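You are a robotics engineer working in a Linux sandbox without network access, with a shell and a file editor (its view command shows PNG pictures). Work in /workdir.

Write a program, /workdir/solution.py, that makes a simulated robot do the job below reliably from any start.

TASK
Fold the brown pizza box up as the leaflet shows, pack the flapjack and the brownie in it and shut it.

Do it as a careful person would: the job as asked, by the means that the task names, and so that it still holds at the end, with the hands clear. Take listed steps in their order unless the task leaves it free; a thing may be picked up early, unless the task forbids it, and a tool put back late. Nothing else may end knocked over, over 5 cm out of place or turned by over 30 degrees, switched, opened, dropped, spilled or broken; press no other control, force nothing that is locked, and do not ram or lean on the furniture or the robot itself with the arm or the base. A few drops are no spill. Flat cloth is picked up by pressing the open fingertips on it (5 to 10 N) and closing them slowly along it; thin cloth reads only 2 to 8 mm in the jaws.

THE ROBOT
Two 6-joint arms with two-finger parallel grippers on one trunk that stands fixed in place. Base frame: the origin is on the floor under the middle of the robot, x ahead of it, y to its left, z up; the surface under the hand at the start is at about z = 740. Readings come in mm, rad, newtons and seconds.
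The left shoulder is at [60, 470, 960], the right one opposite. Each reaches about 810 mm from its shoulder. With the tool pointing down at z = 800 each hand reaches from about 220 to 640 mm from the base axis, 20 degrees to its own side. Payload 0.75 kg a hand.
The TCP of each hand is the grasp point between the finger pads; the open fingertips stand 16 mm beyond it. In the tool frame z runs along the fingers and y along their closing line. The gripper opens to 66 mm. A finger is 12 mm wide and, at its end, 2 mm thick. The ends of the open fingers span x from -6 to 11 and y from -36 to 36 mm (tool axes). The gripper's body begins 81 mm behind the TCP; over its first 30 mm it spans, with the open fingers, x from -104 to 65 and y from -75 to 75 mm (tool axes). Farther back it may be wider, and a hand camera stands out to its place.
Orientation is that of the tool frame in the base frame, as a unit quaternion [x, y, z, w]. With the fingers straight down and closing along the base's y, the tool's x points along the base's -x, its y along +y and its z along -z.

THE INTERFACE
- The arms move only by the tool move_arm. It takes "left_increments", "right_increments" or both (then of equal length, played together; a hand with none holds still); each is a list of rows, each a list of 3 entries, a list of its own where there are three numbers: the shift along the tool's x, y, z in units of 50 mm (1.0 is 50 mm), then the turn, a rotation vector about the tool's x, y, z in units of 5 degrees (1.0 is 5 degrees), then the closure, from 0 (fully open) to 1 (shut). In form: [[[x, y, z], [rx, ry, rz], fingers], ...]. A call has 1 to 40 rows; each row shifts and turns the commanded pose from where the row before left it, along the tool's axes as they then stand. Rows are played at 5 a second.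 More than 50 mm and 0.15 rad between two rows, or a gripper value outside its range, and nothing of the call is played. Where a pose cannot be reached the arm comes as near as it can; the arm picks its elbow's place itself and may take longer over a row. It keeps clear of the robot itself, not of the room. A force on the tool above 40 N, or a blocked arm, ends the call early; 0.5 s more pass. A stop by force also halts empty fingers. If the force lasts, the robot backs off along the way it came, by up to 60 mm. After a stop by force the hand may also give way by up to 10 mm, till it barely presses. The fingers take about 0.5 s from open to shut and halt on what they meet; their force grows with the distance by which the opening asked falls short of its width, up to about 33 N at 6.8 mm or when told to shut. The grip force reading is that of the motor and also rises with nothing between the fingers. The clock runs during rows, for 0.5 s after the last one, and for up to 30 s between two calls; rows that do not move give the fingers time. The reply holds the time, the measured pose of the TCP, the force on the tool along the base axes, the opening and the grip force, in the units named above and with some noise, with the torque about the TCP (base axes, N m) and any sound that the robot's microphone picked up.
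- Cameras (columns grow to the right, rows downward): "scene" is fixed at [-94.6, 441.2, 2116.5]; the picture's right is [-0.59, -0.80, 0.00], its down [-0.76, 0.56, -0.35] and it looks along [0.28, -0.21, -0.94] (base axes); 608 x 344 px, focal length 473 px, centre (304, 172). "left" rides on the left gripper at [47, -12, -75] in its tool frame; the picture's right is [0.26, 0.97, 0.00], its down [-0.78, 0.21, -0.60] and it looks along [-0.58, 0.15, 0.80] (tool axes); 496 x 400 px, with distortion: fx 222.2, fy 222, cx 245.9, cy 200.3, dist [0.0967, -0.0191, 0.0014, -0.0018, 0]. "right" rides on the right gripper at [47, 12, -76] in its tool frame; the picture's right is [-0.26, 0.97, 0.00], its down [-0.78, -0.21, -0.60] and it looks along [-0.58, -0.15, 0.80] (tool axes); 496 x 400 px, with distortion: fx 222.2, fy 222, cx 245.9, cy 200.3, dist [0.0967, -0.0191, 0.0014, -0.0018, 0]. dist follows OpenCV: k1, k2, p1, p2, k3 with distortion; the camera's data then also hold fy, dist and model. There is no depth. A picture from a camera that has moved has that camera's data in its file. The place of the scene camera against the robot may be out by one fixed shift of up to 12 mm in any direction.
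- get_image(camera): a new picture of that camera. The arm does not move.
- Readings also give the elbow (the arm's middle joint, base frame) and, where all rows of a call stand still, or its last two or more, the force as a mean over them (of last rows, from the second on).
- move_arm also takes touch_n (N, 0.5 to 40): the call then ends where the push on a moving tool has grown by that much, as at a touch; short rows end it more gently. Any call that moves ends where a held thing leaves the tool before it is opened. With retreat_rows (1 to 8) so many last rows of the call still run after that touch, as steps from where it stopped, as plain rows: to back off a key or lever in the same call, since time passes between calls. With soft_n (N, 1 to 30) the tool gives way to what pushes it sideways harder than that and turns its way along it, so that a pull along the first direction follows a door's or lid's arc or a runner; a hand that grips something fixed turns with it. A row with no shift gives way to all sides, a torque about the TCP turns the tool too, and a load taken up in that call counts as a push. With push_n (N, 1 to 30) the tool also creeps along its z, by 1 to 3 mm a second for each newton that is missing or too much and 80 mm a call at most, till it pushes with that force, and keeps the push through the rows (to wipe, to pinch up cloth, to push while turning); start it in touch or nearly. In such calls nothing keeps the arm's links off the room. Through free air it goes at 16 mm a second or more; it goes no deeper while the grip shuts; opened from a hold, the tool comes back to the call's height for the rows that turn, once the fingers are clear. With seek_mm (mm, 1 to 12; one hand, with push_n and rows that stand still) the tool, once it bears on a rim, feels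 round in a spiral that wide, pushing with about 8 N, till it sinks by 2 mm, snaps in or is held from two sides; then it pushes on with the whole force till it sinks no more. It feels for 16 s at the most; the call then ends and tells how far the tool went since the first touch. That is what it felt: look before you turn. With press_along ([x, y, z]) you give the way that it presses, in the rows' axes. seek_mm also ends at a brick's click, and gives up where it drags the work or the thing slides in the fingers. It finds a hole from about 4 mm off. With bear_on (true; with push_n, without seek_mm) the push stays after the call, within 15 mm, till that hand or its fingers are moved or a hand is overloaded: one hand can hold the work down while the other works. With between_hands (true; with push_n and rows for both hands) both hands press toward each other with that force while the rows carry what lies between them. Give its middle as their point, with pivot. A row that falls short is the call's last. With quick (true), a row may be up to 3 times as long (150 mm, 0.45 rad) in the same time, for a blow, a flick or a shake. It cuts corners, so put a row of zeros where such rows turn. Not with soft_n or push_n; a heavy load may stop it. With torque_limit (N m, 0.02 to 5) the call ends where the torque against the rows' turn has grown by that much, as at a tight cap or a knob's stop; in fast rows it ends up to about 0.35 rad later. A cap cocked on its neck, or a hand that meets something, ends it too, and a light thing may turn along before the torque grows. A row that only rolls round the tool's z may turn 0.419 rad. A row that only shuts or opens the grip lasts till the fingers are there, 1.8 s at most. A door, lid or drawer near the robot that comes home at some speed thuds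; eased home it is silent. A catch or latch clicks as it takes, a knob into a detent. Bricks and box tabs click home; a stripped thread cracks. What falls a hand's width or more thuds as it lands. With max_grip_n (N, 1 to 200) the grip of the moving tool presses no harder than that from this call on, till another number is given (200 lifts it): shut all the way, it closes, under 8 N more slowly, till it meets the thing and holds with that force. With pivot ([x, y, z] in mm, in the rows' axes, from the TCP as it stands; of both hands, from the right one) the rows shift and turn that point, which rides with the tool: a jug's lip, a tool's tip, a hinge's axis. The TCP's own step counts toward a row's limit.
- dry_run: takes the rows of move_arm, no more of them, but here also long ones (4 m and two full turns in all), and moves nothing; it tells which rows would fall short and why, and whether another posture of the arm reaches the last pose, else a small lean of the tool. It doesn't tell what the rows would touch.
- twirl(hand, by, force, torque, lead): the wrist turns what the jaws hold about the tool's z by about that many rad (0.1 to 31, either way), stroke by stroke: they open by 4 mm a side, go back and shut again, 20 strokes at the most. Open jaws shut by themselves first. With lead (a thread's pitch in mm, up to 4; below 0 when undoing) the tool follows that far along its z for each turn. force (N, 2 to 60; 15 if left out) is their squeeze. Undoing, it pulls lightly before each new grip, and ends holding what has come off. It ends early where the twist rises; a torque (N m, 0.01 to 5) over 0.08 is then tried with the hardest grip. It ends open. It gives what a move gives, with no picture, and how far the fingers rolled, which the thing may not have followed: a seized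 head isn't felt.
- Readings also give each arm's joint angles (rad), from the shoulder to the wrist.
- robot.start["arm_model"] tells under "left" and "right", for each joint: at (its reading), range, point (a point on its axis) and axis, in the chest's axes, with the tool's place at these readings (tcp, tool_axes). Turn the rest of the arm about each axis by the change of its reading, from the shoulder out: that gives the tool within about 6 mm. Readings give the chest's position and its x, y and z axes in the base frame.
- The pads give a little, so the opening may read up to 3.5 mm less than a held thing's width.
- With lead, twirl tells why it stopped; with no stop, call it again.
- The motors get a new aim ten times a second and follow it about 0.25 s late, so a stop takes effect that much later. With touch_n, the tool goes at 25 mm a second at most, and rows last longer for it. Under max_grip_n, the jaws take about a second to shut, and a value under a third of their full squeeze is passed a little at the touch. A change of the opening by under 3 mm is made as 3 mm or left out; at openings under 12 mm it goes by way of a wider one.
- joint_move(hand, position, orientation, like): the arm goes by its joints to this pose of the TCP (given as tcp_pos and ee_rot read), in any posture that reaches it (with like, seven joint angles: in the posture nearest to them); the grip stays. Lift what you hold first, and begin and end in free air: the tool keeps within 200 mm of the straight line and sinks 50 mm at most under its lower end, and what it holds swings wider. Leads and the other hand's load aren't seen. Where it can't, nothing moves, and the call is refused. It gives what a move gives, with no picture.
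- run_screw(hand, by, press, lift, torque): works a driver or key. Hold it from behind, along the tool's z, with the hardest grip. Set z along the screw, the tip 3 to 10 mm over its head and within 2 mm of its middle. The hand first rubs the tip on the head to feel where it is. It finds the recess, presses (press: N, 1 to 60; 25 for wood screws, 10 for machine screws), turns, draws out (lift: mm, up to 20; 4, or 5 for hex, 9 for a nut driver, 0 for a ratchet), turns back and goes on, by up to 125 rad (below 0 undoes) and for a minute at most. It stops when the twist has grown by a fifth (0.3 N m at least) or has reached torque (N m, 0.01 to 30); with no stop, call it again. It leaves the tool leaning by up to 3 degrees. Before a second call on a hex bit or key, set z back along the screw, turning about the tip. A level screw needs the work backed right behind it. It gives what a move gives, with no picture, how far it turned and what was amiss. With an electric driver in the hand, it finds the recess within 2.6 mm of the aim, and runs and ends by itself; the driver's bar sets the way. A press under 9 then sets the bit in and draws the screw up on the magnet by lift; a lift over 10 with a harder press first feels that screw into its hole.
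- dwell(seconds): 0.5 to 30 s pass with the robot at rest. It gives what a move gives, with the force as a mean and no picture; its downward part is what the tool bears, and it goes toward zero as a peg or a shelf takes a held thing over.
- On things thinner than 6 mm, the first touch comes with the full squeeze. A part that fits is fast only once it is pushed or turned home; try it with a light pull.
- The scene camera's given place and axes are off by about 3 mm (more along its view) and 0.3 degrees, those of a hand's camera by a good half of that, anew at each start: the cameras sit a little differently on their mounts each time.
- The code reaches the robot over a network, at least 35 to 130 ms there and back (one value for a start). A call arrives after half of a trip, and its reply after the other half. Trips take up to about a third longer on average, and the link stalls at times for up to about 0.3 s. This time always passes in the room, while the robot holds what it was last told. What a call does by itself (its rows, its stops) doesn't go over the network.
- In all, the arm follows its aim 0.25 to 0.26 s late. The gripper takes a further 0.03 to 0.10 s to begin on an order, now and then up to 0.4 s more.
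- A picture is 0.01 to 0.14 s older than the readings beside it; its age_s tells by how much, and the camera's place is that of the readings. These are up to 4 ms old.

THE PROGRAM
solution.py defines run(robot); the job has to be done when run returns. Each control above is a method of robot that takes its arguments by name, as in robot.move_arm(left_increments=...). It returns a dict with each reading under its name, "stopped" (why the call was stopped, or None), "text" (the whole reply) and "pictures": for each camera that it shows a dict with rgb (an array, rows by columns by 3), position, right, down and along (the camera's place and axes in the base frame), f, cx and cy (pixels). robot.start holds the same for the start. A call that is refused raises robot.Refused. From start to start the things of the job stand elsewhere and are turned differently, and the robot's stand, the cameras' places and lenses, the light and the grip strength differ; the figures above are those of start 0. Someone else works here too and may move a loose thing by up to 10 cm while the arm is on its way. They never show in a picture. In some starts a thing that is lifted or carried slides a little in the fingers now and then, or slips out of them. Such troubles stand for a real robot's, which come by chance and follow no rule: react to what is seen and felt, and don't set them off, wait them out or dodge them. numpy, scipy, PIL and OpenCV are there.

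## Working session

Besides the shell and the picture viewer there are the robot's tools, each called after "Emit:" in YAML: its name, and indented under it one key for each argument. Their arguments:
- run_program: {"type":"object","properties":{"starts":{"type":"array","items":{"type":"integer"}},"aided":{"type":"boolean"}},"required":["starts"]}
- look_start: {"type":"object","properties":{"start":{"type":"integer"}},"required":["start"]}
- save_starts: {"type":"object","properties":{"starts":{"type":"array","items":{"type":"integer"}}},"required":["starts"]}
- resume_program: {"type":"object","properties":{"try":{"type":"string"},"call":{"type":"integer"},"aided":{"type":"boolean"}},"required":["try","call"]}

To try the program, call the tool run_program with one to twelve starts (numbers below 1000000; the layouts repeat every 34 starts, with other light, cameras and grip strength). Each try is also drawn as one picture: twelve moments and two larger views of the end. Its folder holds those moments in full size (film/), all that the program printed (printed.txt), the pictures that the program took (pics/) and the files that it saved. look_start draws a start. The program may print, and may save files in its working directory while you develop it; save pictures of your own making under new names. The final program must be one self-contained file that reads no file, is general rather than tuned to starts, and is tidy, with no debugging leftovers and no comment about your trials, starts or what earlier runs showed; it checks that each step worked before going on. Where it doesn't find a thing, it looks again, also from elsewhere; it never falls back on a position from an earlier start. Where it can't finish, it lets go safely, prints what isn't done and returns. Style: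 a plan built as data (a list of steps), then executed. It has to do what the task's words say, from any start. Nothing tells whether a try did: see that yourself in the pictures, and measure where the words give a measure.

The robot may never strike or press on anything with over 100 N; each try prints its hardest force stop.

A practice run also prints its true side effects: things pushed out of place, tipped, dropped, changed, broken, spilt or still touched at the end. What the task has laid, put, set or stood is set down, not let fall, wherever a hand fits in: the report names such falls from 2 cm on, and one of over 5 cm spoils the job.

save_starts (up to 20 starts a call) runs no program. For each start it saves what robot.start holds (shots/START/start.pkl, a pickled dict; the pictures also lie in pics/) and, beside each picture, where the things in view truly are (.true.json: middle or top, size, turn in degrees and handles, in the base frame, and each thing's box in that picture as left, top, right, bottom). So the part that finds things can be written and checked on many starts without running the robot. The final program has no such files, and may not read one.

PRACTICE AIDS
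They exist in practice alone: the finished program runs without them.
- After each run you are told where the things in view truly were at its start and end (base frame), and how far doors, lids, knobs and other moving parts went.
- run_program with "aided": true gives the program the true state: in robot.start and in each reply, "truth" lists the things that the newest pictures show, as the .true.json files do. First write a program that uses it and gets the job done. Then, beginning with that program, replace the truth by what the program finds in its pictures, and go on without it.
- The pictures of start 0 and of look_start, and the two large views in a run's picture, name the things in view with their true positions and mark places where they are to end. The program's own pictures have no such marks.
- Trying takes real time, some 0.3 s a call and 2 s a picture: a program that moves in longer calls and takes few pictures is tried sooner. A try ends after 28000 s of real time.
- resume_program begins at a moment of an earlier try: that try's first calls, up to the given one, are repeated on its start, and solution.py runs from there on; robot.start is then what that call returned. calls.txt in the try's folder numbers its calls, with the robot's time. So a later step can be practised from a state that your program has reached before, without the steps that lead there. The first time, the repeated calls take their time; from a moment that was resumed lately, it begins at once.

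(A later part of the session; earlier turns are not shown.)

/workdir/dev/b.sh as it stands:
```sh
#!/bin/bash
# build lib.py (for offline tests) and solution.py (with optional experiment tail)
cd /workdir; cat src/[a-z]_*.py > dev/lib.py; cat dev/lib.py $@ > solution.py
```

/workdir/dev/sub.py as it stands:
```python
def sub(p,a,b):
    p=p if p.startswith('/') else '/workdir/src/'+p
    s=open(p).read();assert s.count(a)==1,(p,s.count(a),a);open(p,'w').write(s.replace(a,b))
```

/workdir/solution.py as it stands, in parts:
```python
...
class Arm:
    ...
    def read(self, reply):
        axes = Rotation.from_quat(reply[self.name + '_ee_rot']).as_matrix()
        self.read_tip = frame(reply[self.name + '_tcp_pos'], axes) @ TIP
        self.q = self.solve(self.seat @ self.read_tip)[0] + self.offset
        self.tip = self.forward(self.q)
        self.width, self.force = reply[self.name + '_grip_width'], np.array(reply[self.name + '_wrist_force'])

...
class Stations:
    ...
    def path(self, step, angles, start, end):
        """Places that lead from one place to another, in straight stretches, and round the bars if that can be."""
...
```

```bash
cd /workdir; cat src/g_steps.py
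```

```text
# ---------------------------------------------------------------- the steps

SIDES = {'right': 1, 'left': -1}
FRONT = ('front wall', 'wall top', 'inner wall')
FRONT_EARS = ('right front ear', 'left front ear')
WALLS = ('right wall', 'left wall')
LID = ('back wall', 'lid', 'flap', 'right wing', 'left wing')
SPRING_BACK = .585                     # a crease that is held for SETTING seconds keeps this share of its angle
SETTING = 7
HOVER = 100.0
EDGE_PUSH = 17.0
TILTS = (15, 28, 40)                   # of fingers that press on card; leaning farther, they slide


def leaning(lean, side, flip):
    """Fingers down, leaning toward x and toward y; the jaws close along x."""
    return turn('y', -lean) @ turn('x', side) @ pointing(0, 0, 90 * flip)


def rear_tip(hand, gap):
    """The lowest corner of the rear finger of a leaning hand, in the hand's own frame."""
    return shift(-5 * np.sign(round(hand[2, 0], 1)), -np.sign(hand[0, 1]) * gap / 2)


def on_arc(angle, radius, height=0.0):
    """x and z of a point on a panel that is folded up by the angle, in the frame of its crease."""
    return -radius * cos(angle), height + radius * sin(angle)


def push(angle, inward, onward):
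    """A force on a panel that is folded up by the angle: toward its crease, and round it."""
    return inward * cos(angle) + onward * sin(angle), 0, onward * cos(angle) - inward * sin(angle)


def within(pose, **beats):
    return {beat: [way.within(pose) for way in ways] for beat, ways in beats.items()}


def pressing(spots):
    """Roles that hold the box down with shut fingers on one of the spots."""
    for spot, azimuth, tilt, roll in itertools.product(spots, range(0, 360, 45), TILTS, range(0, 360, 90)):
        above, near, on = (shift(*spot, z) @ pointing(azimuth, tilt, roll) for z in (HOVER, CARD + 9, CARD))
        yield Role({'hold': [Way(above, 0), Way(near, 0), Way(on, 0, -3 * UP, pace=3), Way(on, 0, -12 * UP, rest=2)],
                    'let go': [Way(on, 0, -6 * UP), Way(near, 0, pace=5), Way(above, 0)]}, cost=(tilt / 25) ** 2)


def pinch(angles, panel, side, u, v, tilt, flip):
    """The hand astride an upright panel at a point of the blank; a tilt above zero points it toward the lid."""
    part = shift(z=-TABLE) @ BOX.parts(BOX.state(angles))[BOX.names.index(panel)]
    hand = turn('z', 90 + side * (90 - tilt)) @ turn('y', 90) @ turn('z', 90 * flip)
    return part @ shift(side * u, v, CARD / 2) @ hand


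def standing_walls(angles):
    return [(wall, side) for wall, side in zip(WALLS, SIDES.values()) if angles[wall] > 70]


def wall_grips(angles, places, tilts):
    """Poses astride the side walls that stand."""
    for (wall, side), v, tilt, flip in itertools.product(standing_walls(angles), places, tilts, (1, -1)):
        yield pinch(angles, wall, side, 86.5 + 32 + abs(tilt) / 8, v, tilt, flip)


def taking(pose, gap=44):
    return [Way(shift(z=65) @ pose, gap), Way(pose, gap, rest=1), Way(pose, 0, rest=3)]


def leaving(pose, gap=30):
    return [Way(pose, gap, rest=2), Way(shift(z=65) @ pose, gap)]


def check_pinch(hand):
    if not 1 < hand.arm.width < 6:
        raise Trouble(f'the {hand.arm.name} hand has no card in it')


class Step:
    title = ''
    order = ()                         # of the beats of all its parts
    touched = ()                       # the panels that the leading hand may touch
    course = [{}]                      # angles that the box goes through; the last are the result
    mishaps = []                       # angles that it may be left with instead
    supports = np.zeros((0, 2))        # points in the box's frame that need the table under them
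    focus = (0, 0)                     # the point from above which the result shows
    relies_on = ()                     # earlier steps that are done again first, if they have come undone

    def parts(self, angles):
        """The roles for the leading hand; then for each part of the other hand its roles, what they touch,
        and through how many stages of the course they stay, if not through all."""
        raise NotImplementedError

    def situation(self, angles):
        """What the roles depend on, as far as it can come to differ from what was planned."""
        return None

    def make_ready(self, rig, later):
        """Do one thing that has to come first, and tell whether there was any."""
        return False

    def perform(self, rig, *hands):
        raise NotImplementedError

    def done(self, rig):
        raise NotImplementedError


class Crease(Step):
    """Lift a flat panel by its edge, and bend it so far over that it springs back to the angle wanted."""
    order = ('hold', 'touch', 'push', 'flick', 'reach', 'bend', 'back', 'let go')

    def __init__(self, panel, length, angle, least, carried=()):
        self.title, self.panel, self.length = f'fold up the {panel}', panel, length
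        self.angle, self.least, self.peak, self.reached = angle, least, angle / SPRING_BACK, None
        self.touched, self.crease, self.slips, self.bends = (panel, *carried), BOX.panels[panel].crease, 0, 0
        self.course = [{panel: a} for a in (60, 120, self.peak)] + [{panel: angle} | dict.fromkeys(carried, -30)]
        self.mishaps = [{panel: a} | dict.fromkeys(carried, 0) for a in (0, 20, 40, 65)]
        self.supports = apply(self.crease, np.array([[-length - 10, 0, 0], [100, 0, 0]]))[:, :2]
        self.focus = self.supports[1]

    def situation(self, angles):
        return (self.slips, self.bends) if self.slips or self.bends else None

    def parts(self, angles):
        spots = apply(self.crease, grid([90, 115, 140], [0], [0]))[:, :2]
        return [(self.lifting(angles.get(self.panel, 0), side, flip) for side in (-35, -25, -15, 15, 25, 35)
                 for flip in (1, -1)), (pressing(spots), ())]

    def lifting(self, start, side, flip):
        hand, edge, radius = leaning(9, side, flip), self.length, self.length - 12

        def at(x, z, gap=OPEN, **more):
            return Way(shift(x, 0, z) @ hand @ inv(rear_tip(hand, gap)), gap, **more)

        def on_face(angle, force, gap=22, **more):
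            x, z = on_arc(angle - atan(CARD / 2, radius), radius, CARD / 2)
            return at(x, z, gap, load=push(angle, 0, force), **more)

        def under_edge(angle):
            x, z = on_arc(angle, edge)
            return at(x + 1, max(z - 14, 1), load=(4, 0, 1.5 * (z > 15)), pace=6)

        outside, rest, inward, beats = -edge - 11, self.peak * SPRING_BACK, EDGE_PUSH + 2 * self.slips, {}
        above = at(outside, HOVER - 10)
        if start < 10:
            beats = dict(
                touch=[above, at(outside, 12), at(outside, 0, load=(0, 0, -6), pace=4, rest=1)],
                push=[at(outside + 2, 0, load=(0, 0, -2)), at(-edge, 0, load=(0, 0, -2), pace=3),
                      at(-edge, 0, load=push(0, 9, 0)), at(-edge, 0, load=push(0, inward, 0), rest=1)],
                flick=[at(*on_arc(a, edge), load=push(a, inward, min(a, 5.5))) for a in (0, 15, 29, 40, 50)])
            above, start = at(*on_arc(42, edge + 30)), 20
        arc = [under_edge(a) for a in (15, 25, 35, 45, 60, 75) if a > min(start - 12, 50)]
        over = [on_face(a, 4, pace=8) for a in np.linspace(88, self.peak - 12, 7)[1:]]
        beats.update(
            reach=[above, at(outside - 4, 40), at(outside, on_arc(max(start - 12, 0), edge)[1] / 2 + 1, pace=10)],
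            bend=[*arc, on_face(88, 4, rest=1), *over, on_face(self.peak, 4, pace=4, rest=1)],
            back=[on_face(a, 0) for a in np.linspace(self.peak, rest, 6)[1:]]
            + [on_face(rest - 24, 0, 44), at(on_arc(rest - 24, radius)[0], HOVER - 10, 44)])
        return Role(within(self.crease, **beats), cost=abs(abs(side) - 22) / 6)

    def finger(self, hand):
        """At what angle about the crease the rear fingertip is, and how far from the crease."""
        tip = inv(hand.frame @ self.crease) @ hand.arm.tip
        x, _, z = (tip @ rear_tip(tip, hand.arm.gap))[:3, 3] - [0, 0, CARD / 2]
        return atan(z, -x) + atan(CARD / 2, np.hypot(x, z)), np.hypot(x, z)

    def flick(self, hand, holder):
        """Push on the edge so hard that friction carries it up with the finger."""
        hand.come('touch')
        hand.feel('touch', UP)
        if hand.feel('push', self.crease[:3, 0], holder) > 9:
            raise Trouble('the finger rode over the edge')
        pushing = -hand.arm.force @ (hand.frame @ self.crease)[:3, 0]
        more = np.clip(EDGE_PUSH / max(pushing, 1), 1, 1.25)
        first, *rest = [replace(way, load=more * way.load) for way in hand.role.beats['flick']]
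        hand.follow([replace(first, rest=1), *rest], holder)
        if not 5 < self.finger(hand)[0] < 110:
            self.slips += 1
            raise Trouble('the finger slipped off the edge')

    def perform(self, rig, hand, holder):
        holder.hold_down(27)
        if 'flick' in hand.role.beats:
            self.flick(hand, holder)
        else:
            hand.come('reach')
        hand.play('reach', holder)
        hand.play('bend', holder)
        for force in range(6, 25, 2):
            if self.finger(hand)[0] > self.peak - 2:
                break
            load = self.crease[:3, :3] @ push(self.peak, 0, force)
            hand.follow([replace(hand.role.beats['bend'][-1], load=load)], holder)
        rig.wait(SETTING)
        self.reached = self.finger(hand)[0]
        hand.play('back', holder)
        holder.play('let go')

    def done(self, rig):
        """A fold that falls short is bent farther next time, and a degree less is asked of it."""
        angle, least = rig.room.box.angles[self.panel], self.least - self.bends
        if self.reached and angle > self.angle / 2:
            self.bends += 1
            if angle < least:
                self.peak = min(self.reached + (max(self.angle, least + 3) - angle) / SPRING_BACK, self.peak + 8, 168)
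        self.reached = None
        return angle >= least


class Ear(Step):
    """Pinch an ear from above and twist it in."""
    order = ('hold', 'take', 'twist', 'back', 'let go')
    peak = 151

    def __init__(self, side, end):
        self.panel, self.side, self.end = f'{side} {end} ear', SIDES[side], 1 if end == 'back' else -1
        self.title, self.touched, self.twisted = f'fold in the {self.panel}', (self.panel,), False
        self.wall = f'{side} wall'
        self.course = [{self.panel: a, self.wall: 90} for a in (self.peak, 88)]
        self.mishaps = [{self.panel: a} for a in (-45, -15, 15)]

    def parts(self, angles):
        spots = grid([-45 * self.side], [-180, -40, 40, 130])
        return [(self.twisting(angles, tilt, flip) for tilt in (-15, 0, 15) for flip in (1, -1)), (pressing(spots), ())]

    def twisting(self, angles, tilt, flip):
        def at(angle, wall=91):
            return pinch({self.panel: angle, self.wall: wall}, self.panel, self.side, 86.5 + 34, self.end * (88.3 + 44),
                         tilt, flip)

        start = angles[self.panel]
        return Role({'take': taking(at(start, angles[self.wall]), 58),
                     'twist': [Way(at(a), 0) for a in np.linspace(start, self.peak, 16)[1:]],
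                     'back': [Way(at(a), 0) for a in np.linspace(self.peak, 88, 6)[1:]] + leaving(at(88))},
                    cost=abs(tilt) / 2)

    def perform(self, rig, hand, holder):
        holder.hold_down(18)
        hand.come('take')
        hand.play('take')
        check_pinch(hand)
        hand.play('twist')
        rig.wait(SETTING)
        check_pinch(hand)
        self.twisted = True
        hand.play('back')
        holder.play('let go')

    def done(self, rig):
        return self.twisted and rig.room.box.angles[self.panel] > 55


class RaiseFront(Step):
    """Tip the box up by a side wall, put a finger under the front and fold that up at its lowest crease."""
    title = 'fold up the front wall'
    order = ('take', 'tip', 'under', 'lower', 'hold', 'fold', 'back', 'let go')
    touched = FRONT
    course = [{'front wall': a} for a in (20, 92, 48)]
    mishaps = [{'front wall': a} for a in (0, 15, 30)]
    supports = np.array([[0, -150.]])
    focus = (0, -40)

    def parts(self, angles):
        return [(self.folding(side, flip) for side in (-30, -15, 0, 15, 30) for flip in (1, -1)),
                (map(self.tipping, wall_grips(angles, (-20, 10, 40), (-40, -20, 0))), WALLS),
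                (pressing(grid([-25, 25], [0, 35])), ())]

    @staticmethod
    def tipping(grip):
        lid_end = shift(y=372)
        return Role({'take': taking(grip), 'tip': [Way(lid_end @ turn('x', -4.5) @ inv(lid_end) @ grip, 0, pace=6)],
                     'lower': [Way(shift(z=2) @ grip, 0, pace=6)] + leaving(shift(z=2) @ grip, 44)})

    @staticmethod
    def folding(side, flip):
        def at(x, z, lean, **more):
            hand = leaning(lean, side, flip)
            return Way(shift(x, 0, z) @ hand @ inv(rear_tip(hand, OPEN)), **more)

        return Role(within(
            BOX.panels['front wall'].crease,
            under=[at(-175, 60, 50), at(-165, 8, 50), at(-100, 8, 50, pace=10), at(-95, 18, 50, pace=10)],
            fold=[at(*on_arc(a, r), lean, pace=10)
                  for a, r, lean in ((25, 95, 45), (45, 92, 35), (60, 90, 25), (75, 90, 15), (92, 90, 10))],
            back=[at(*on_arc(a, r), 10) for a, r in ((70, 90), (45, 105), (42, 150))] + [at(-130, 140, 10)]),
            cost=abs(side) / 8)

    def perform(self, rig, hand, lifter, holder):
        hand.come('under')
        lifter.come('take')
        lifter.play('take')
        check_pinch(lifter)
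        lifter.play('tip')
        check_pinch(lifter)
        hand.play('under')
        lifter.play('lower')
        holder.hold_down(20, look=False)
        hand.play('fold')
        rig.wait(3)
        hand.play('back')
        holder.play('let go')

    def done(self, rig):
        return rig.room.box.angles['front wall'] > 36


class RollFront(Step):
    """Roll the inner wall over the front ears, then squeeze and rock it till its tabs click into the base."""
    title = 'roll the inner wall over and lock it'
    order = ('hold', 'roll', 'clasp', 'let go', 'squeeze', 'rock', 'leave')
    touched = FRONT + FRONT_EARS
    course = [dict(zip(FRONT, (90, 80, 100))) | dict.fromkeys(FRONT_EARS + WALLS, 90)]
    mishaps = [dict(zip(FRONT, angles)) for angles in ((48, 0, 0), (52, 30, 15), (52, 54, 32), (55, 50, 60))]
    focus = (0, -40)

    def situation(self, angles):
        """Whether the front is curled so far already that a push on the inner wall would flatten it."""
        return sum(angles[panel] for panel in FRONT) > 145 or None

    def parts(self, angles):
        curled = self.situation(angles)
        return [(self.rolling(curled, side, flip) for side in (-20, -10, 0, 10, 20) for flip in (1, -1)),
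                (pressing(grid([-25, 25], [35, 70])), ())]

    @staticmethod
    def rolling(curled, side, flip):
        def astride(x, z, lean, gap, **more):
            return Way(shift(x, 0, z) @ leaning(lean, side, flip), gap, **more)

        def ahead(x, z, lean, load=(0, 0, 0), pace=8):
            return Way(astride(x, z, lean, OPEN).pose @ shift(y=-flip * OPEN / 2), OPEN, load, pace)

        def behind(x, z, lean, gap=OPEN, load=(0, 0, 0), pace=8):
            return Way(astride(x, z, lean, gap).pose @ shift(y=flip * gap / 2), gap, load, pace)

        if curled:
            roll = [behind(-90, 90, 40), behind(-55, 30, 40, pace=12), behind(-20, 40, 32, load=(3, 0, 0)),
                    behind(-2, 44, 26, 56, (5, 0, 0)), behind(-2, 42, 22, 42, (5, 0, 0))]
            clasp = [behind(-2, 36, 12, 36, (4, 0, -3), 4), astride(13, 26, 0, 29, pace=4, rest=1)]
        else:
            over = [ahead(*on_arc(90 + a, 24, 58.6), 25 if a < 30 else 15, np.add(push(90 + a, 0, 6), (2, 0, 0)))
                    for a in range(20, 121, 20)]
            roll = [ahead(-110, 140, 25), ahead(-95, 70, 25, pace=20), ahead(-50, 75, 25, (2, 0, 0)),
                    ahead(-3, 82.6, 25, (4, 0, 0)), *over, ahead(28, 36, 8, (0, 0, -4)), ahead(28, 28, 4, (0, 0, -3))]
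            clasp = [astride(8, 24, 0, 40, rest=1), astride(13, 26, 0, 29, rest=1)]
        return Role(within(
            BOX.panels['front wall'].crease, roll=roll, clasp=clasp,
            squeeze=[astride(7, 24, -15, 29, pace=3), astride(7, 24, -15, 0, load=(0, 0, -4), rest=3)],
            rock=[astride(x, 24, lean, 0, load=(0, 0, -4), rest=2)
                  for lean, x in ((-10, 5), (-5, 4), (0, 3.5), (4, 3.5), (-5, 3), (-12, 1))],
            leave=[astride(3.5, 24, 0, 0)] + leaving(astride(3.5, 24, 0, 0).pose, OPEN)), cost=abs(side) / 4)

    def perform(self, rig, hand, holder):
        holder.hold_down(22)
        hand.come('roll')
        rig.heard = ''
        hand.play('roll', holder)
        hand.play('clasp', holder)
        holder.play('let go')
        rig.room.box.expect_angles(self.course[-1], 5)
        rig.go_home(holder.arm)
        hand.play('squeeze')
        for _ in range(4):
            hand.play('rock')
            if 'click' in rig.heard:
                break
        hand.play('leave')

    def done(self, rig):
        return rig.room.box.angles['front wall'] > 80


class RaiseLid(Step):
    """Pinch a wing and swing the lid up about the back wall's crease, so that it stays partly raised."""
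    title = 'raise the lid'
    order = ('hold', 'take', 'swing', 'back', 'let go')
    touched = LID
    peak, rest = 72, 28
    course = [{'back wall': peak, 'lid': 6}, {'back wall': rest, 'lid': 0}]
    mishaps = [{'back wall': 0, 'lid': 0}]
    focus = (0, 150)

    def __init__(self, wings):
        self.relies_on = wings         # one that leans outward would come down on the wall

    def parts(self, angles):
        grips = itertools.product(SIDES, (215, 245, 275), (-45, -30, -15), (1, -1))
        return [(self.swinging(angles, *grip) for grip in grips), (pressing(grid([-30, 30], [-25])), ())]

    def swinging(self, angles, side, v, tilt, flip):
        def at(angle):
            return pinch(held | {'back wall': angle, 'lid': angle / 12}, wing, SIDES[side], 82 + 29, v, tilt, flip)

        wing, start = f'{side} wing', angles['back wall']
        held = angles | {wing: angles[wing] + 5}       # bent inward it springs back, bent outward it stays so
        free = at(self.rest)
        return Role({'take': taking(at(start)),
                     'swing': [Way(at(a), 0, pace=12) for a in np.linspace(start, self.peak, 10)[1:]],
                     'back': [Way(at(a), 0) for a in np.linspace(self.peak, self.rest, 5)[1:]]
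                     + [Way(free, 30, rest=2), Way(free @ shift(z=-70), 30)]}, cost=abs(tilt + 30) / 10)

    def perform(self, rig, hand, holder):
        holder.hold_down(20)
        hand.come('take')
        hand.play('take')
        check_pinch(hand)
        hand.play('swing')
        rig.wait(SETTING)
        hand.play('back')
        holder.play('let go')

    def done(self, rig):
        return rig.room.lid_raised


def on_lid(back_wall, lid, along, off=0.0):
    """The point so far along the lid from its crease and so far off its outer face."""
    pose = (shift(0, 91.5, CARD / 2) @ turn('x', back_wall) @ shift(y=57) @ turn('x', lid)
            @ shift(0, along, -CARD / 2 - off))
    return shift(*pose[:3, 3])


class Shut(Step):
    """One hand pushes the lid up and over; the other curls the flap in behind the front wall and presses it home."""
    title = 'shut the lid'
    order = ('take', 'raise', 'free', 'lower', 'catch', 'block', 'curl', 'tuck', 'press', 'off', 'leave')
    touched = LID
    course = [{'back wall': b, 'lid': a} for b, a in ((60, 10), (90, 24), (90, 45))] + [
        {'back wall': 89, 'lid': 92, 'flap': 87, 'right back ear': 90, 'left back ear': 90}]
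    mishaps = [{'back wall': b, 'lid': a}
               for b, a in ((27, 0), (46, 12), (48, 35), (55, 55), (85, 45), (85, 65), (88, 78))]
    stages = ((45, 8, 145, 60), (62, 11, 142, 58), (80, 14, 139, 55), (90, 23, 136, 50), (90, 36, 122, 47),
              (90, 50, 108, 50), (90, 62, 95, 55))     # back wall, lid, where on the lid to push, tilt of the fingers
    steadied = 114                     # till the lid has swung so far, the other hand holds the box

    def parts(self, angles):
        return [(self.pushing(min(angles['back wall'], 88), angles['lid'], side, roll)
                 for side in range(-40, 41, 10) for roll in range(0, 360, 45)),
                (map(self.steadying, wall_grips(angles, (-35, -27, -20), (30, 38, 46, 54))), WALLS, 2),
                ((self.tucking(side, flip) for side in (-20, -10, 0, 10, 20) for flip in (1, -1)), LID)]

    @staticmethod
    def steadying(grip):
        return Role({'take': [Way(grip @ shift(z=-90), 30), Way(grip, 30, rest=2), Way(grip, 0, (0, 0, -2), rest=3)],
                     'free': [Way(grip, 26, rest=2), Way(grip @ shift(z=-145), 26)]})

    def pushing(self, back_wall, lid, side, roll):
        def at(point, tilt, **more):
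            return Way(point @ turn('x', -tilt) @ turn('y', side) @ pointing(-90, 0, roll), 0, **more)

        stages = [(b, max(a, min(lid, 62)), along, tilt) for b, a, along, tilt in self.stages if b > back_wall]
        ways = [at(on_lid(*pose), tilt, pace=10) for *pose, tilt in stages]
        steadied = sum(b + a <= self.steadied for b, a, *_ in stages)
        return Role({
            'raise': [at(on_lid(back_wall, lid, stages[0][2], 45), stages[0][3])] + ways[:steadied],
            'lower': ways[steadied:],
            'block': [at(on_lid(90, 62, 80, 20), 55), at(shift(0, 125, 100), 50), at(shift(0, 125, 45), 35),
                      at(shift(0, 96, 45), 30, pace=10)],
            'leave': [at(shift(0, 125, 45), 30), at(shift(0, 135, HOVER + 20), 30)]}, cost=abs(side) / 8)

    @staticmethod
    def tucking(side, flip):
        def at(short, tilt, gap, onward=0, down=0):
            upper = on_lid(90, 90 - short, 143.5)
            return Way(upper @ turn('z', 90) @ leaning(tilt, side, flip) @ shift(y=-flip * gap / 2), gap,
                       (0, onward, -down), pace=8)

        first = at(25, 18, 53, 0, 2)
        return Role({
            'catch': [Way(shift(0, -60, 75) @ first.pose, 53), Way(shift(0, -6, 22) @ first.pose, 53), first],
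            'curl': [at(24, 27, 46, 2, 2), replace(at(22, 35, 39, 3, 3), rest=1)],
            'tuck': [at(16, 41, 39, 3, 3), at(12, 44, 39, 3, 3), at(12, 25, 50, 0, 3), at(11, 12, OPEN, 0, 3)],
            'press': [at(5, 10, OPEN, 0, 4), at(0, 10, OPEN, 0, 6)],
            'off': [at(3, 10, OPEN), replace(at(28, 10, OPEN), pace=20)]}, cost=abs(side) / 4)

    def perform(self, rig, pusher, steadier, tucker):
        steadying = len(pusher.role.beats['raise']) > 1
        if steadying:
            steadier.come('take')
            steadier.play('take')
            check_pinch(steadier)
        pusher.come('raise', look=not steadying)
        if steadying:
            pusher.play('raise')
            rig.wait(4)
            steadier.play('free')
        pusher.play('lower')
        rig.room.box.expect_angles({'back wall': 90, 'lid': 62}, 5)
        tucker.come('catch')
        pusher.frame = tucker.frame
        tucker.play('catch')
        pusher.play('block')
        for beat in ('curl', 'tuck', 'press'):
            tucker.play(beat, pusher)
            if tucker.lag[2] > 12 or tucker.arm.width > tucker.arm.gap + 8:
                raise Trouble('the flap did not go in')
        rig.wait(8)
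        tucker.play('off')
        pusher.play('leave')

    def done(self, rig):
        """Only a slanting view shows whether the lid is all the way down."""
        box = rig.room.box
        if box.angles['back wall'] + box.angles['lid'] > 160:
            box.expect_angles(self.course[-1], 3)
            inspect(rig, [{'lid': 88}], beside=260 * box.pose[:2, 1])
        return box.angles['back wall'] + box.angles['lid'] > 173
```

```bash
cat /tmp/mockall.txt | cut -c1-160; cd /workdir; cat src/h_plan.py src/i_look.py src/j_move.py
```

```text
1 done mem 154 cpu 75 robot 1076s calls 393 slide 7 park 1 nudge 2 TROUBLE 0
0 done mem 158 cpu 88 robot 1133s calls 422 slide 6 park 4 nudge 0 TROUBLE 0
3 done mem 165 cpu 133 robot 980s calls 365 slide 4 park 1 nudge 1 TROUBLE 0
2 done mem 170 cpu 147 robot 1030s calls 382 slide 5 park 2 nudge 0 TROUBLE 0
4 done mem 154 cpu 84 robot 1224s calls 442 slide 10 park 3 nudge 0 TROUBLE 0
5 done mem 166 cpu 131 robot 1070s calls 400 slide 5 park 3 nudge 0 TROUBLE 0
6 done mem 159 cpu 99 robot 1040s calls 375 slide 5 park 1 nudge 0 TROUBLE 0
7 done mem 156 cpu 79 robot 1150s calls 410 slide 8 park 2 nudge 0 TROUBLE 0
8 done mem 152 cpu 82 robot 1205s calls 432 slide 9 park 3 nudge 1 TROUBLE 0
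9 done mem 155 cpu 114 robot 1223s calls 449 slide 11 park 3 nudge 0 TROUBLE 0
10 done mem 154 cpu 73 robot 1151s calls 414 slide 6 park 3 nudge 0 TROUBLE 0
11 done mem 155 cpu 84 robot 1177s calls 428 slide 8 park 3 nudge 1 TROUBLE 0
12 done mem 155 cpu 81 robot 1013s calls 380 slide 6 park 1 nudge 0 TROUBLE 0
13 done mem 154 cpu 80 robot 1161s calls 420 slide 8 park 2 nudge 2 TROUBLE 0
14 done mem 159 cpu 90 robot 1134s calls 420 slide 6 park 4 nudge 0 TROUBLE 0
15 done mem 153 cpu 77 robot 1264s calls 427 slide 9 park 2 nudge 2 TROUBLE 0
16 done mem 163 cpu 130 robot 1089s calls 390 slide 6 park 2 nudge 0 TROUBLE 0
17 done mem 168 cpu 139 robot 1134s calls 405 slide 7 park 2 nudge 1 TROUBLE 0
18 done mem 158 cpu 97 robot 1119s calls 419 slide 6 park 4 nudge 0 TROUBLE 0
19 done mem 160 cpu 102 robot 1051s calls 382 slide 5 park 2 nudge 0 TROUBLE 0
20 done mem 160 cpu 130 robot 1014s calls 368 slide 4 park 1 nudge 1 TROUBLE 0
21 done mem 155 cpu 84 robot 1111s calls 397 slide 8 park 1 nudge 1 TROUBLE 0
22 done mem 159 cpu 102 robot 1024s calls 383 slide 6 park 1 nudge 1 TROUBLE 0
23 done mem 154 cpu 89 robot 1188s calls 417 slide 7 park 3 nudge 0 TROUBLE 0
25 done mem 155 cpu 83 robot 1252s calls 446 slide 10 park 3 nudge 1 TROUBLE 0
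24 done mem 162 cpu 124 robot 1000s calls 362 slide 4 park 1 nudge 0 TROUBLE 0


# ---------------------------------------------------------------- where the box has to lie

SPACING = np.array([20, 30, 8.])       # of the places that are weighed: x, y, yaw
SWING = np.array([1, 1, 4.])           # mm that a change of x, y and yaw counts as
LEAST_SPARE = 2.0
BAR_GAP = 20.0                         # a bar that comes nearer than this to the work is in its way
ELBOW_ROOM = 100.0                     # this far from the box, a bar can be seen and got at from all sides
DRAG_TURN = .06                        # degrees that the flat blank can be turned for each mm that it is dragged


def box_room(room, course, places, supports=np.zeros((0, 2))):
    """How much room the box has at each of the places, while it goes through these angles."""
    poses = on_table(*places.T)
    spare = room.support(apply(poses, with_column(grid([-66, 66], [-70, 130]), 0))).min(1)
    spare = np.minimum(spare, room.support(apply(poses, with_column(supports, 0))).min(1, initial=np.inf))
    balls = thinned(np.vstack([BOX.balls(BOX.state(angles)) for angles in course]) - [0, 0, TABLE, 0], 16)
    for some in batches(np.flatnonzero(spare > 0), 500):
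        world = placed(poses[some], balls)
        spare[some] = np.minimum(spare[some], room.clearance(world, low=balls[:, 2] < 25).min(1))
    return spare


def bar_gap(bar_poses, floor, box_poses):
    """The gap between a bar and some balls that lie in the box's frame, as seen from above."""
    points = apply(inv(box_poses) @ bar_poses, with_column(BAR.border[0], 0))
    return cKDTree(floor[:, :2]).query(points[..., :2])[0].min(-1)


def crowding(bars, floor, places, gap=BAR_GAP):
    """For each bar and each place of the box, whether the bar is in the way of those balls."""
    gaps = np.array([bar_gap(bar.pose, floor, on_table(*places.T)) for bar in bars])
    return gaps.reshape(len(bars), len(places)) < gap


def in_the_way(bar, floor, places, least=BAR_GAP - 6):
    """Whether those balls come too near the bar at one place of the box, or on its way along several."""
    gaps = bar_gap(bar.pose, floor, on_table(*places.T))
    return gaps.min() < min(least, gaps[0] - 3 if len(places) > 1 else np.inf)


def move_costs(ends, starts, flat):
    """What it costs to move the box to each of the ends from each of the starts. Very short moves miss their aim."""
    far = cdist(ends * SWING, starts * SWING)
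    most_turn = SPACING[2] / 2 + DRAG_TURN * cdist(ends[:, :2], starts[:, :2]) if flat else np.inf
    return np.where(abs(ends[:, 2:] - starts[:, 2]) < most_turn, 3 + far / 150 + 3 * (far < 12), np.inf)


class Stations:
    """Weighs the places on the table for each step, and picks a row of them that takes few moves of the box."""

    def __init__(self, rig):
        self.rig, self.known = rig, {}
        axes = [np.arange(240, 750, SPACING[0]), np.arange(-360, 421, SPACING[1]),
                rig.room.box.state[2] + np.arange(-88, 89, SPACING[2])]
        self.places, self.shape = grid(*axes), tuple(map(len, axes))

    def spare(self, casting, step, angles, places):
        room = box_room(self.rig.room, [angles | change for change in step.course], places, step.supports)
        return np.array([min(free, casting.best(place).spare) if free > 0 else 0 for place, free in zip(places, room)])

    def weighed(self, step, angles, now=False):
        """The places that are free before the step, in numbered regions, what each has to spare for the step,
        and the floor that the step needs."""
        key = step, step.situation(angles) if now else None, *(len(arm.balks) for arm in self.rig.arms)
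            casting, free = Casting(self.rig, step, angles, now), box_room(self.rig.room, [angles], self.places) > 3
            regions = ndimage.label(free.reshape(self.shape), np.ones((3, 3, 3)))[0].ravel()
            spare = np.zeros(len(free))
            spare[free] = self.spare(casting, step, angles, self.places[free])
            self.known[key] = regions, spare, casting.floor

    def choose(self, steps, moves):
        """A place for each of the steps. The more moves the first has had, the less another is worth."""
        here, angles, bars = self.rig.room.box.state[:3], self.rig.room.box.angles, list(self.rig.room.bars)
        places = np.vstack([self.places, here])
        reached, total, crowded, history = np.array([len(self.places)]), np.zeros(1), np.zeros((len(bars), 1), bool), []
        for step in steps:
            regions, spare, floor = self.weighed(step, angles, not history)
            regions = np.r_[regions, regions[self.nearest_free(regions, here)]]
            staying = reached[-1] == len(self.places)
            spare = np.r_[spare, self.spare(Casting(self.rig, step, angles, not history), step, angles, here[None])
                          if staying else 0]
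            able = np.flatnonzero(spare >= LEAST_SPARE)
            crowds = crowding(bars, floor, places[able], BAR_GAP + 10 * (able < len(self.places)))
            before, least = np.zeros(len(able), int), np.zeros(len(able))
            for some in batches(np.arange(len(able)), 100):
                moving = move_costs(places[able[some]], places[reached], not standing_walls(angles))
                moving[regions[able[some], None] != regions[reached]] = np.inf
                moving[able[some] == len(self.places)] = np.inf
                moving += 0 if history else .5 + 2 * moves
                parking = np.einsum('b,bn,bm->nm', [bar.parking for bar in bars], crowds[:, some], ~crowded)
                costs = total + np.where(able[some, None] == reached, 0, moving) + parking
                before[some], least[some] = costs.argmin(1), costs.min(1)
            if not np.isfinite(least).any():
                raise Trouble(f'no place on the table to {step.title}')
            history.append((able, before))
            crowded = crowded[:, before] | crowds
            reached, total = able, least + np.maximum(16 - spare[able], 0) ** 2 / 20
            angles = angles | step.course[-1]
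        k, row = total.argmin(), []
        for able, before in reversed(history):
            row.insert(0, places[able[k]])
            k = before[k]
        return row

    def needs(self, steps, row):
        """In turn, the floor that each move of the box and each step needs, and the box's places meanwhile."""
        place, angles, needs = self.rig.room.box.state[:3], self.rig.room.box.angles, []
        for step, station in zip(steps, row):
            if not np.allclose(place, station):
                needs.append((floor_balls([angles]), self.path(step, angles, place, station)))
            needs.append((self.weighed(step, angles)[2], station[None]))
            place, angles = station, angles | step.course[-1]
        return needs

    def nearest_free(self, regions, place):
        return np.where(regions > 0, norm((self.places - place) * SWING, axis=1), np.inf).argmin()

    def path_away(self, step, bar):
        """Places that lead the box to where it neither covers a bar nor hems it in; none if it is there already."""
        room = self.rig.room
        here, angles = room.box.state[:3], room.box.angles
        regions = self.weighed(step, angles)[0]
        free = self.places[regions == regions[self.nearest_free(regions, here)]]
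        places = np.vstack([here, free[~crowding(room.bars, floor_balls([angles]), free).any(0)]])
        gaps = bar_gap(bar.pose, BOX.balls(BOX.state(angles)), on_table(*places.T))
        best = (norm((places - here) * SWING, axis=1) + 5 * np.maximum(ELBOW_ROOM - gaps, 0)).argmin()
        return self.path(step, angles, here, places[best]) if best else []

    def path(self, step, angles, start, end):
        """Places that lead from one place to another, in straight stretches, and round the bars if that can be."""
        room, floor = self.rig.room, floor_balls([angles])
        free = self.places[self.weighed(step, angles)[0] > 0]
        hindrance = 1 + 8 * crowding(room.bars, floor, free).sum(0)
        a, b = cKDTree(free / SPACING).query_pairs(1.8, output_type='ndarray').T
        lengths = norm((free[a] - free[b]) * SWING, axis=1) * (hindrance[a] + hindrance[b])
        k, last = (norm((free - place) * SWING, axis=1).argmin() for place in (start, end))
        toward, corners = dijkstra(coo_matrix((lengths, (a, b)), (len(free),) * 2), False, last, True)[1], []
        while k >= 0:
            corners.append(free[k])
            k = toward[k]
        corners, path = corners + [end], [start]
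        crowded = crowding(room.bars, floor, np.array(corners[2:] + [end]), BAR_GAP - 6).any(1)
        avoided = list(itertools.compress(room.bars, ~crowded))
        while corners:
            for k in reversed(range(len(corners))):
                line = np.linspace(path[-1], corners[k], int(norm((corners[k] - path[-1]) * SWING) / 15) + 2)
                spare = box_room(room, [angles], line)
                if spare.min() > min(3, spare[0] - 1) and not any(in_the_way(bar, floor, line) for bar in avoided):
                    break
            path, corners = path + list(line[1:]), corners[k + 1:]


# ---------------------------------------------------------------- keeping track of the things

ASIDE = [(0, 0), (-130, 0), (0, 130), (0, -130)]       # where to look from, one after another
CLEAR_LEAD = 120                       # pixels by which one guess has to beat the others
WORK_MIDDLE = np.array([400, 100, TABLE])


def varied(postures, count, start):
    """So many postures that differ as much as can be, in a handy order."""
    weight = np.array([2, 2, 2, 1, 1.5, .7])
    chosen = [postures[norm(postures - start, axis=1).argmin()]]
    while len(chosen) < count:
        chosen.append(postures[cdist(postures * weight, np.array(chosen) * weight).min(1).argmax()])
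    tours = [[chosen[0], *rest] for rest in itertools.permutations(chosen[1:])]
    return min(tours, key=lambda tour: norm(np.diff(tour, axis=0), axis=1).sum())


def look_around(rig, target, count):
    """Views of the target, so many from each hand."""
    views = []
    for arm in rig.arms:
        for far in range(380, 700, 50):
            postures = rig.viewpoints(arm, target, [far, far + 60], [0, 15, 28, 40, 50])
            if len(postures) > 60:
                break
        for q in varied(postures, count, arm.goal) if len(postures) else []:
            with suppress(Trouble):
                rig.travel(arm, q, OPEN)
                views.append(rig.look(arm))
        rig.go_home(arm)
    return views


def survey(rig, bars):
    """Find the blank, calibrate both arms on it, and find the leaflet and the bars."""
    room, pictures = rig.room, rig.robot.start['pictures']
    first = [View(pictures['scene'])] + [View(pictures[arm.name], arm) for arm in rig.arms]
    for arm in sorted(rig.arms, key=lambda arm: -arm.tip[2, 3]):
        rig.go_home(arm)
    for attempt in range(3):
        scene = rig.look()
        views = look_around(rig, WORK_MIDDLE, 2) if attempt else first
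        room.box = find_box([scene] + views, [{}], np.arange(-180, 180, 6.), LOOSE)
        if room.box:
            views = look_around(rig, apply(room.box.pose, np.array([[0, 20, 0]]))[0], 6)
            if calibrate(rig.arms, views, room.box):
                room.leaflet = find_leaflet(table_map([scene] + views))
                if room.leaflet is not None:
                    break
    else:
        raise Trouble('the blank and the leaflet were not both found')
    rig.wait(.5)
    for arm in rig.arms:
        arm.sync()
    for bar in bars:
        if not find_bar([scene] + views, room, bar):
            seek_bar(rig, bar)
        room.bars.append(bar)


def seek_bar(rig, bar):
    """Look for a lost bar where the scene's camera suggests, where it last was, and then along the table.

    Only from straight above can one that stands on its edge be told from one that lies flat.
    """
    room = rig.room
    targets = [np.r_[x, y, TABLE] for x, y, _ in likeliest_places([rig.look().of_bar(bar, room.box)], room, bar)]
    for target in [*targets, bar.pose[:3, 3], *apply(room.leaflet, grid([-230], (-250, 0, -500, 250, 500), [0]))]:
        with suppress(Trouble):
            if find_bar([rig.look_over(target, height=380)], room, bar):
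                bar.lost = bar.fallen and norm(bar.pose[:3, 3] - target) > 60
                if not bar.lost or find_bar([rig.look_over(bar.pose[:3, 3], height=380)], room, bar):
                    return
    raise Trouble(f'the {bar.name} was not found')


def miss_bars(view, room):
    """Note the bars that ought to show in a view and do not."""
    for bar in room.bars:
        belief = bar.roughly(4, 2)
        fit = fit_outline(view.of_bar(bar, room.box), bar.shape, belief.state, belief.cov, TIGHT, NARROW)
        bar.lost |= fit.due > 25 and (fit.share < .4 or norm(fit.state[:2] - bar.state[:2]) > 10)


def seek_box(rig, guesses):
    """Find the box anew, folded as in one of the guesses."""
    box = rig.room.box
    for aside in ASIDE:
        views = [rig.look(), rig.look_over(apply(box.pose, np.array([[0, 60, 0]]))[0], aside, 450)]
        yaws = box.state[2] + np.arange(-60, 61, 6.)
        found = find_box(views, [box.angles | guess for guess in guesses], yaws, TIGHT)
        if found:
            return box.expect_place(found.state[:3], 8, 3)
    raise Trouble('the box was not found')


def inspect(rig, guesses, focus=(0, 0), beside=(0, 0)):
    """Find out by looking where the box lies, which guess about its angles holds, and how large they are.

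    Where the pictures do not tell the guesses apart, the first is taken.
    """
    box = rig.room.box
    for attempt, least_share in enumerate((.72, .6)):
        beliefs, scores, seen = [], np.zeros(len(guesses)), False
        scores[0] = CLEAR_LEAD / 2
        for guess in guesses:
            belief = box.roughly(10, 3, 3)
            belief.expect_angles(guess, 12)
            beliefs.append(belief)
        for aside in ASIDE[:3]:
            view = rig.look_over(apply(box.pose, np.array([[*focus, 0]]))[0], np.add(beside, aside))
            fits = [fit_outline(view, BOX, belief.state, belief.cov, TIGHT, WIDE[2:]) for belief in beliefs]
            if max(fit.share for fit in fits) < least_share:
                continue
            for belief, fit in zip(beliefs, fits):
                belief.state, belief.cov = fit.state, fit.cov
            surest = max(fits, key=lambda fit: fit.share)
            scores += view.agreement(BOX, [np.r_[surest.state[:3], fit.state[3:]] for fit in fits], surest.camera)
            best, seen = beliefs[scores.argmax()], True
            rivals = [score for score, belief in zip(scores, beliefs) if abs(belief.state - best.state).max() > 25]
            if scores.max() > max(rivals, default=0) + CLEAR_LEAD:
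                break
        if seen:
            box.state, box.cov = best.state, best.cov
            miss_bars(view, rig.room)
            return
        if attempt == 0:
            seek_box(rig, guesses)
    raise Trouble('the box does not look as it should')


# ---------------------------------------------------------------- moving the box


class Slide(Step):
    """Take the box by a side wall, or press on the flat blank with both fingertips, and slide it along a path."""
    order = ('take', 'leave')
    touched = WALLS

    def parts(self, angles):
        grips = list(wall_grips(angles, (-45, 0, 45), (-40, -20, 0, 20, 40)))
        return [map(self.pinching, grips) if grips else self.dragging()]

    @staticmethod
    def pinching(grip):
        return Role({'take': taking(grip) + [Way(shift(z=2) @ grip, 0)], 'leave': leaving(grip)},
                    cost=4 * (1 + grip[2, 2]) * 5 + abs(grip[1, 3]) / 20)

    @staticmethod
    def dragging():
        for v, azimuth, tilt, roll in itertools.product((-35, 35, 235), range(0, 360, 30), TILTS, (0, 180)):
            hand = pointing(azimuth, tilt, roll)
            above, near, on = (shift(0, v, z + 5 * sin(tilt)) @ hand for z in (70, CARD + 9, CARD))
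            yield Role({'take': [Way(above), Way(near), Way(on, load=-3 * UP, pace=3), Way(on, load=-14 * UP, rest=1)],
                        'leave': [Way(on), Way(near, pace=5), Way(above)]}, cost=abs(tilt - 30) / 6 + v / 60)

    def leg(self, rig, path):
        """The hand and the role that get farthest along the path, and how far."""
        part, options = Casting(rig, self, rig.room.box.angles).lead, []
        for arm in rig.arms:
            q, spare = map(np.array, zip(*(part.fitness(arm, rig.room, on_table(*place)) for place in path)))
            spare[1:][abs(np.diff(q, axis=0)).max((2, 3)) > 60] = -1
            spare = np.minimum.accumulate(spare)
            for role, own in zip(part.roles, spare.T):
                count = max((own > 3).sum(), min((own > 0).sum(), 3))
                options.append((count, min(own[count - 1], 15) - role.cost, arm, role))
        count, _, arm, role = max(options, key=lambda option: option[:2])
        if count < 2:
            raise Trouble('no hand can move the box')
        return Hand(rig, arm, role), count

    def along(self, rig, path):
        box = rig.room.box
        hand, count = self.leg(rig, path)
        hand.come('take')
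        held = hand.role.beats['take'][-1]
        if held.gap:
            hand.feel('take', UP)
        else:
            hand.play('take')
            check_pinch(hand)
        held, lag = held.within(inv(box.pose) @ hand.frame), hand.lag
        ways = []
        for before, place in zip(path, path[1:count]):
            way = held.within(on_table(*place))
            heading = unit((way.pose - on_table(*before) @ held.pose)[:3, 3])
            ways.append(replace(way, load=way.load - .3 * way.load[2] * heading, pace=16))
        rig.go(hand.arm, ways)
        hand.frame = on_table(*path[count - 1]) @ inv(box.pose) @ hand.frame
        goal, onward = ways[-1].pose[:2, 3] + hand.frame[:2, :2] @ lag[:2], np.zeros(2)
        for _ in range(2):
            short = goal - hand.arm.tip[:2, 3]
            if norm(short) > 2:
                onward = (onward + short) / max(1, norm(onward + short) / 12)
                rig.go(hand.arm, [replace(ways[-1], pace=5)], shift(*onward))
        box.expect_place(path[count - 1], 10, 3)
        hand.play('leave')
```

```bash
cd /workdir; tail -n 9 /tmp/mockall.txt | cut -c1-160; grep -c " done " /tmp/mockall.txt; grep -vc "TROUBLE 0" /tmp/mockall.txt; grep -n "relies_on" src/*.py; grep -n "def lid_raised" -B3 -A8 src/*.py; grep -n "LID_RAISED\|LID_MIDDLE" src/*.py
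```

```text
24 done mem 162 cpu 124 robot 1000s calls 362 slide 4 park 1 nudge 0 TROUBLE 0
27 done mem 159 cpu 82 robot 1204s calls 431 slide 10 park 2 nudge 0 TROUBLE 0
26 done mem 168 cpu 143 robot 1087s calls 401 slide 7 park 2 nudge 0 TROUBLE 0
29 done mem 154 cpu 88 robot 1012s calls 370 slide 5 park 1 nudge 0 TROUBLE 0
28 done mem 168 cpu 123 robot 1053s calls 387 slide 5 park 2 nudge 0 TROUBLE 0
31 done mem 155 cpu 78 robot 1083s calls 399 slide 7 park 2 nudge 0 TROUBLE 0
30 done mem 161 cpu 81 robot 1045s calls 386 slide 7 park 1 nudge 0 TROUBLE 0
32 done mem 150 cpu 72 robot 1101s calls 402 slide 7 park 2 nudge 0 TROUBLE 0
33 done mem 163 cpu 138 robot 1062s calls 374 slide 7 park 0 nudge 0 TROUBLE 0
34
0
src/g_steps.py:87:    relies_on = ()                     # earlier steps that are done again first, if they have come undone
src/g_steps.py:385:        self.relies_on = wings         # one that leans outward would come down on the wall
src/k_bars.py:274:        self.relies_on = [raise_lid]   # that needs a free spot on the base
src/l_run.py:90:        for earlier in step.relies_on:
src/e_rig.py-13-        self.cut_off = [np.zeros(3)]   # places on the table to which no way was found
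src/e_rig.py-14-
src/e_rig.py-15-    @property
src/e_rig.py:16:    def lid_raised(self):
src/e_rig.py-17-        return self.box.angles['back wall'] > LID_RAISED
src/e_rig.py-18-
src/e_rig.py-19-    def clearance(self, balls, low=False):
src/e_rig.py-20-        """The gap between each ball and the robot's mount, the leaflet and the wall. Low ones pass under the plate."""
src/e_rig.py-21-        x, y, z, r = np.moveaxis(balls, -1, 0)
src/e_rig.py-22-        aside = np.hypot(x - self.shoulders[0, 0], abs(y) - abs(self.shoulders[0, 1]))
src/e_rig.py-23-        plate = np.max([x - PLATE_FRONT, z - PLATE_TOP, abs(y) - PLATE_END], 0)
src/e_rig.py-24-        gap = np.minimum(plate, np.maximum(aside - 95, z - self.shoulders[0, 2] - 50))
src/c_box.py:8:LID_MIDDLE = 235.0
src/c_box.py:9:LID_RAISED = 17.0                      # from this angle of the back wall on, fingers fit under the lid
src/e_rig.py:17:        return self.box.angles['back wall'] > LID_RAISED
src/l_run.py:43:        bar.expect_place(place_of(rig.room.box.pose @ shift(0, LID_MIDDLE)), 30, 30)
```

```bash
cd /workdir; python3 - <<'E'
import sys;sys.path.insert(0,'dev')
from sub import sub
sub('k_bars.py',"self.relies_on = [raise_lid]   # that needs a free spot on the base","self.relies_on = [raise_lid]   # the lid can be raised only while there is room to hold the base down")
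E
dev/b.sh; awk 'length>120' solution.py | wc -l; tail -n 18 solution.py; python3 -m pyflakes solution.py 2>&1 | head; ./py -c "import ast;ast.parse(open('/workdir/solution.py').read());print('ok')"; cp solution.py dev/solution_112.py; md5sum solution.py; pgrep -af "dev/" 
```

```text
0
            return
    raise Trouble(f'could not {step.title}')


def run(robot):
    rig, bars = Rig(robot), [Bar(name) for name in TINTS]
    plan = make_plan(*bars)
    try:
        survey(rig, bars)
        stations = Stations(rig)
        while plan:
            carry_out(rig, stations, plan)
            plan.pop(0)
        print('The box is folded, packed and shut.')
    except (Trouble, robot.Refused) as trouble:
        print(f'Given up: {trouble}. Not done:', '; '.join(step.title for step in plan))
        with suppress(Trouble, robot.Refused):
            rig.recover()
python3.13: No module named pyflakes
ok
69e665bb0b05bcbdcfe8aba12a8800bb  solution.py
2017 bash /dev/fd/3
6530 bash /dev/fd/3
6531 bash /dev/fd/3
```

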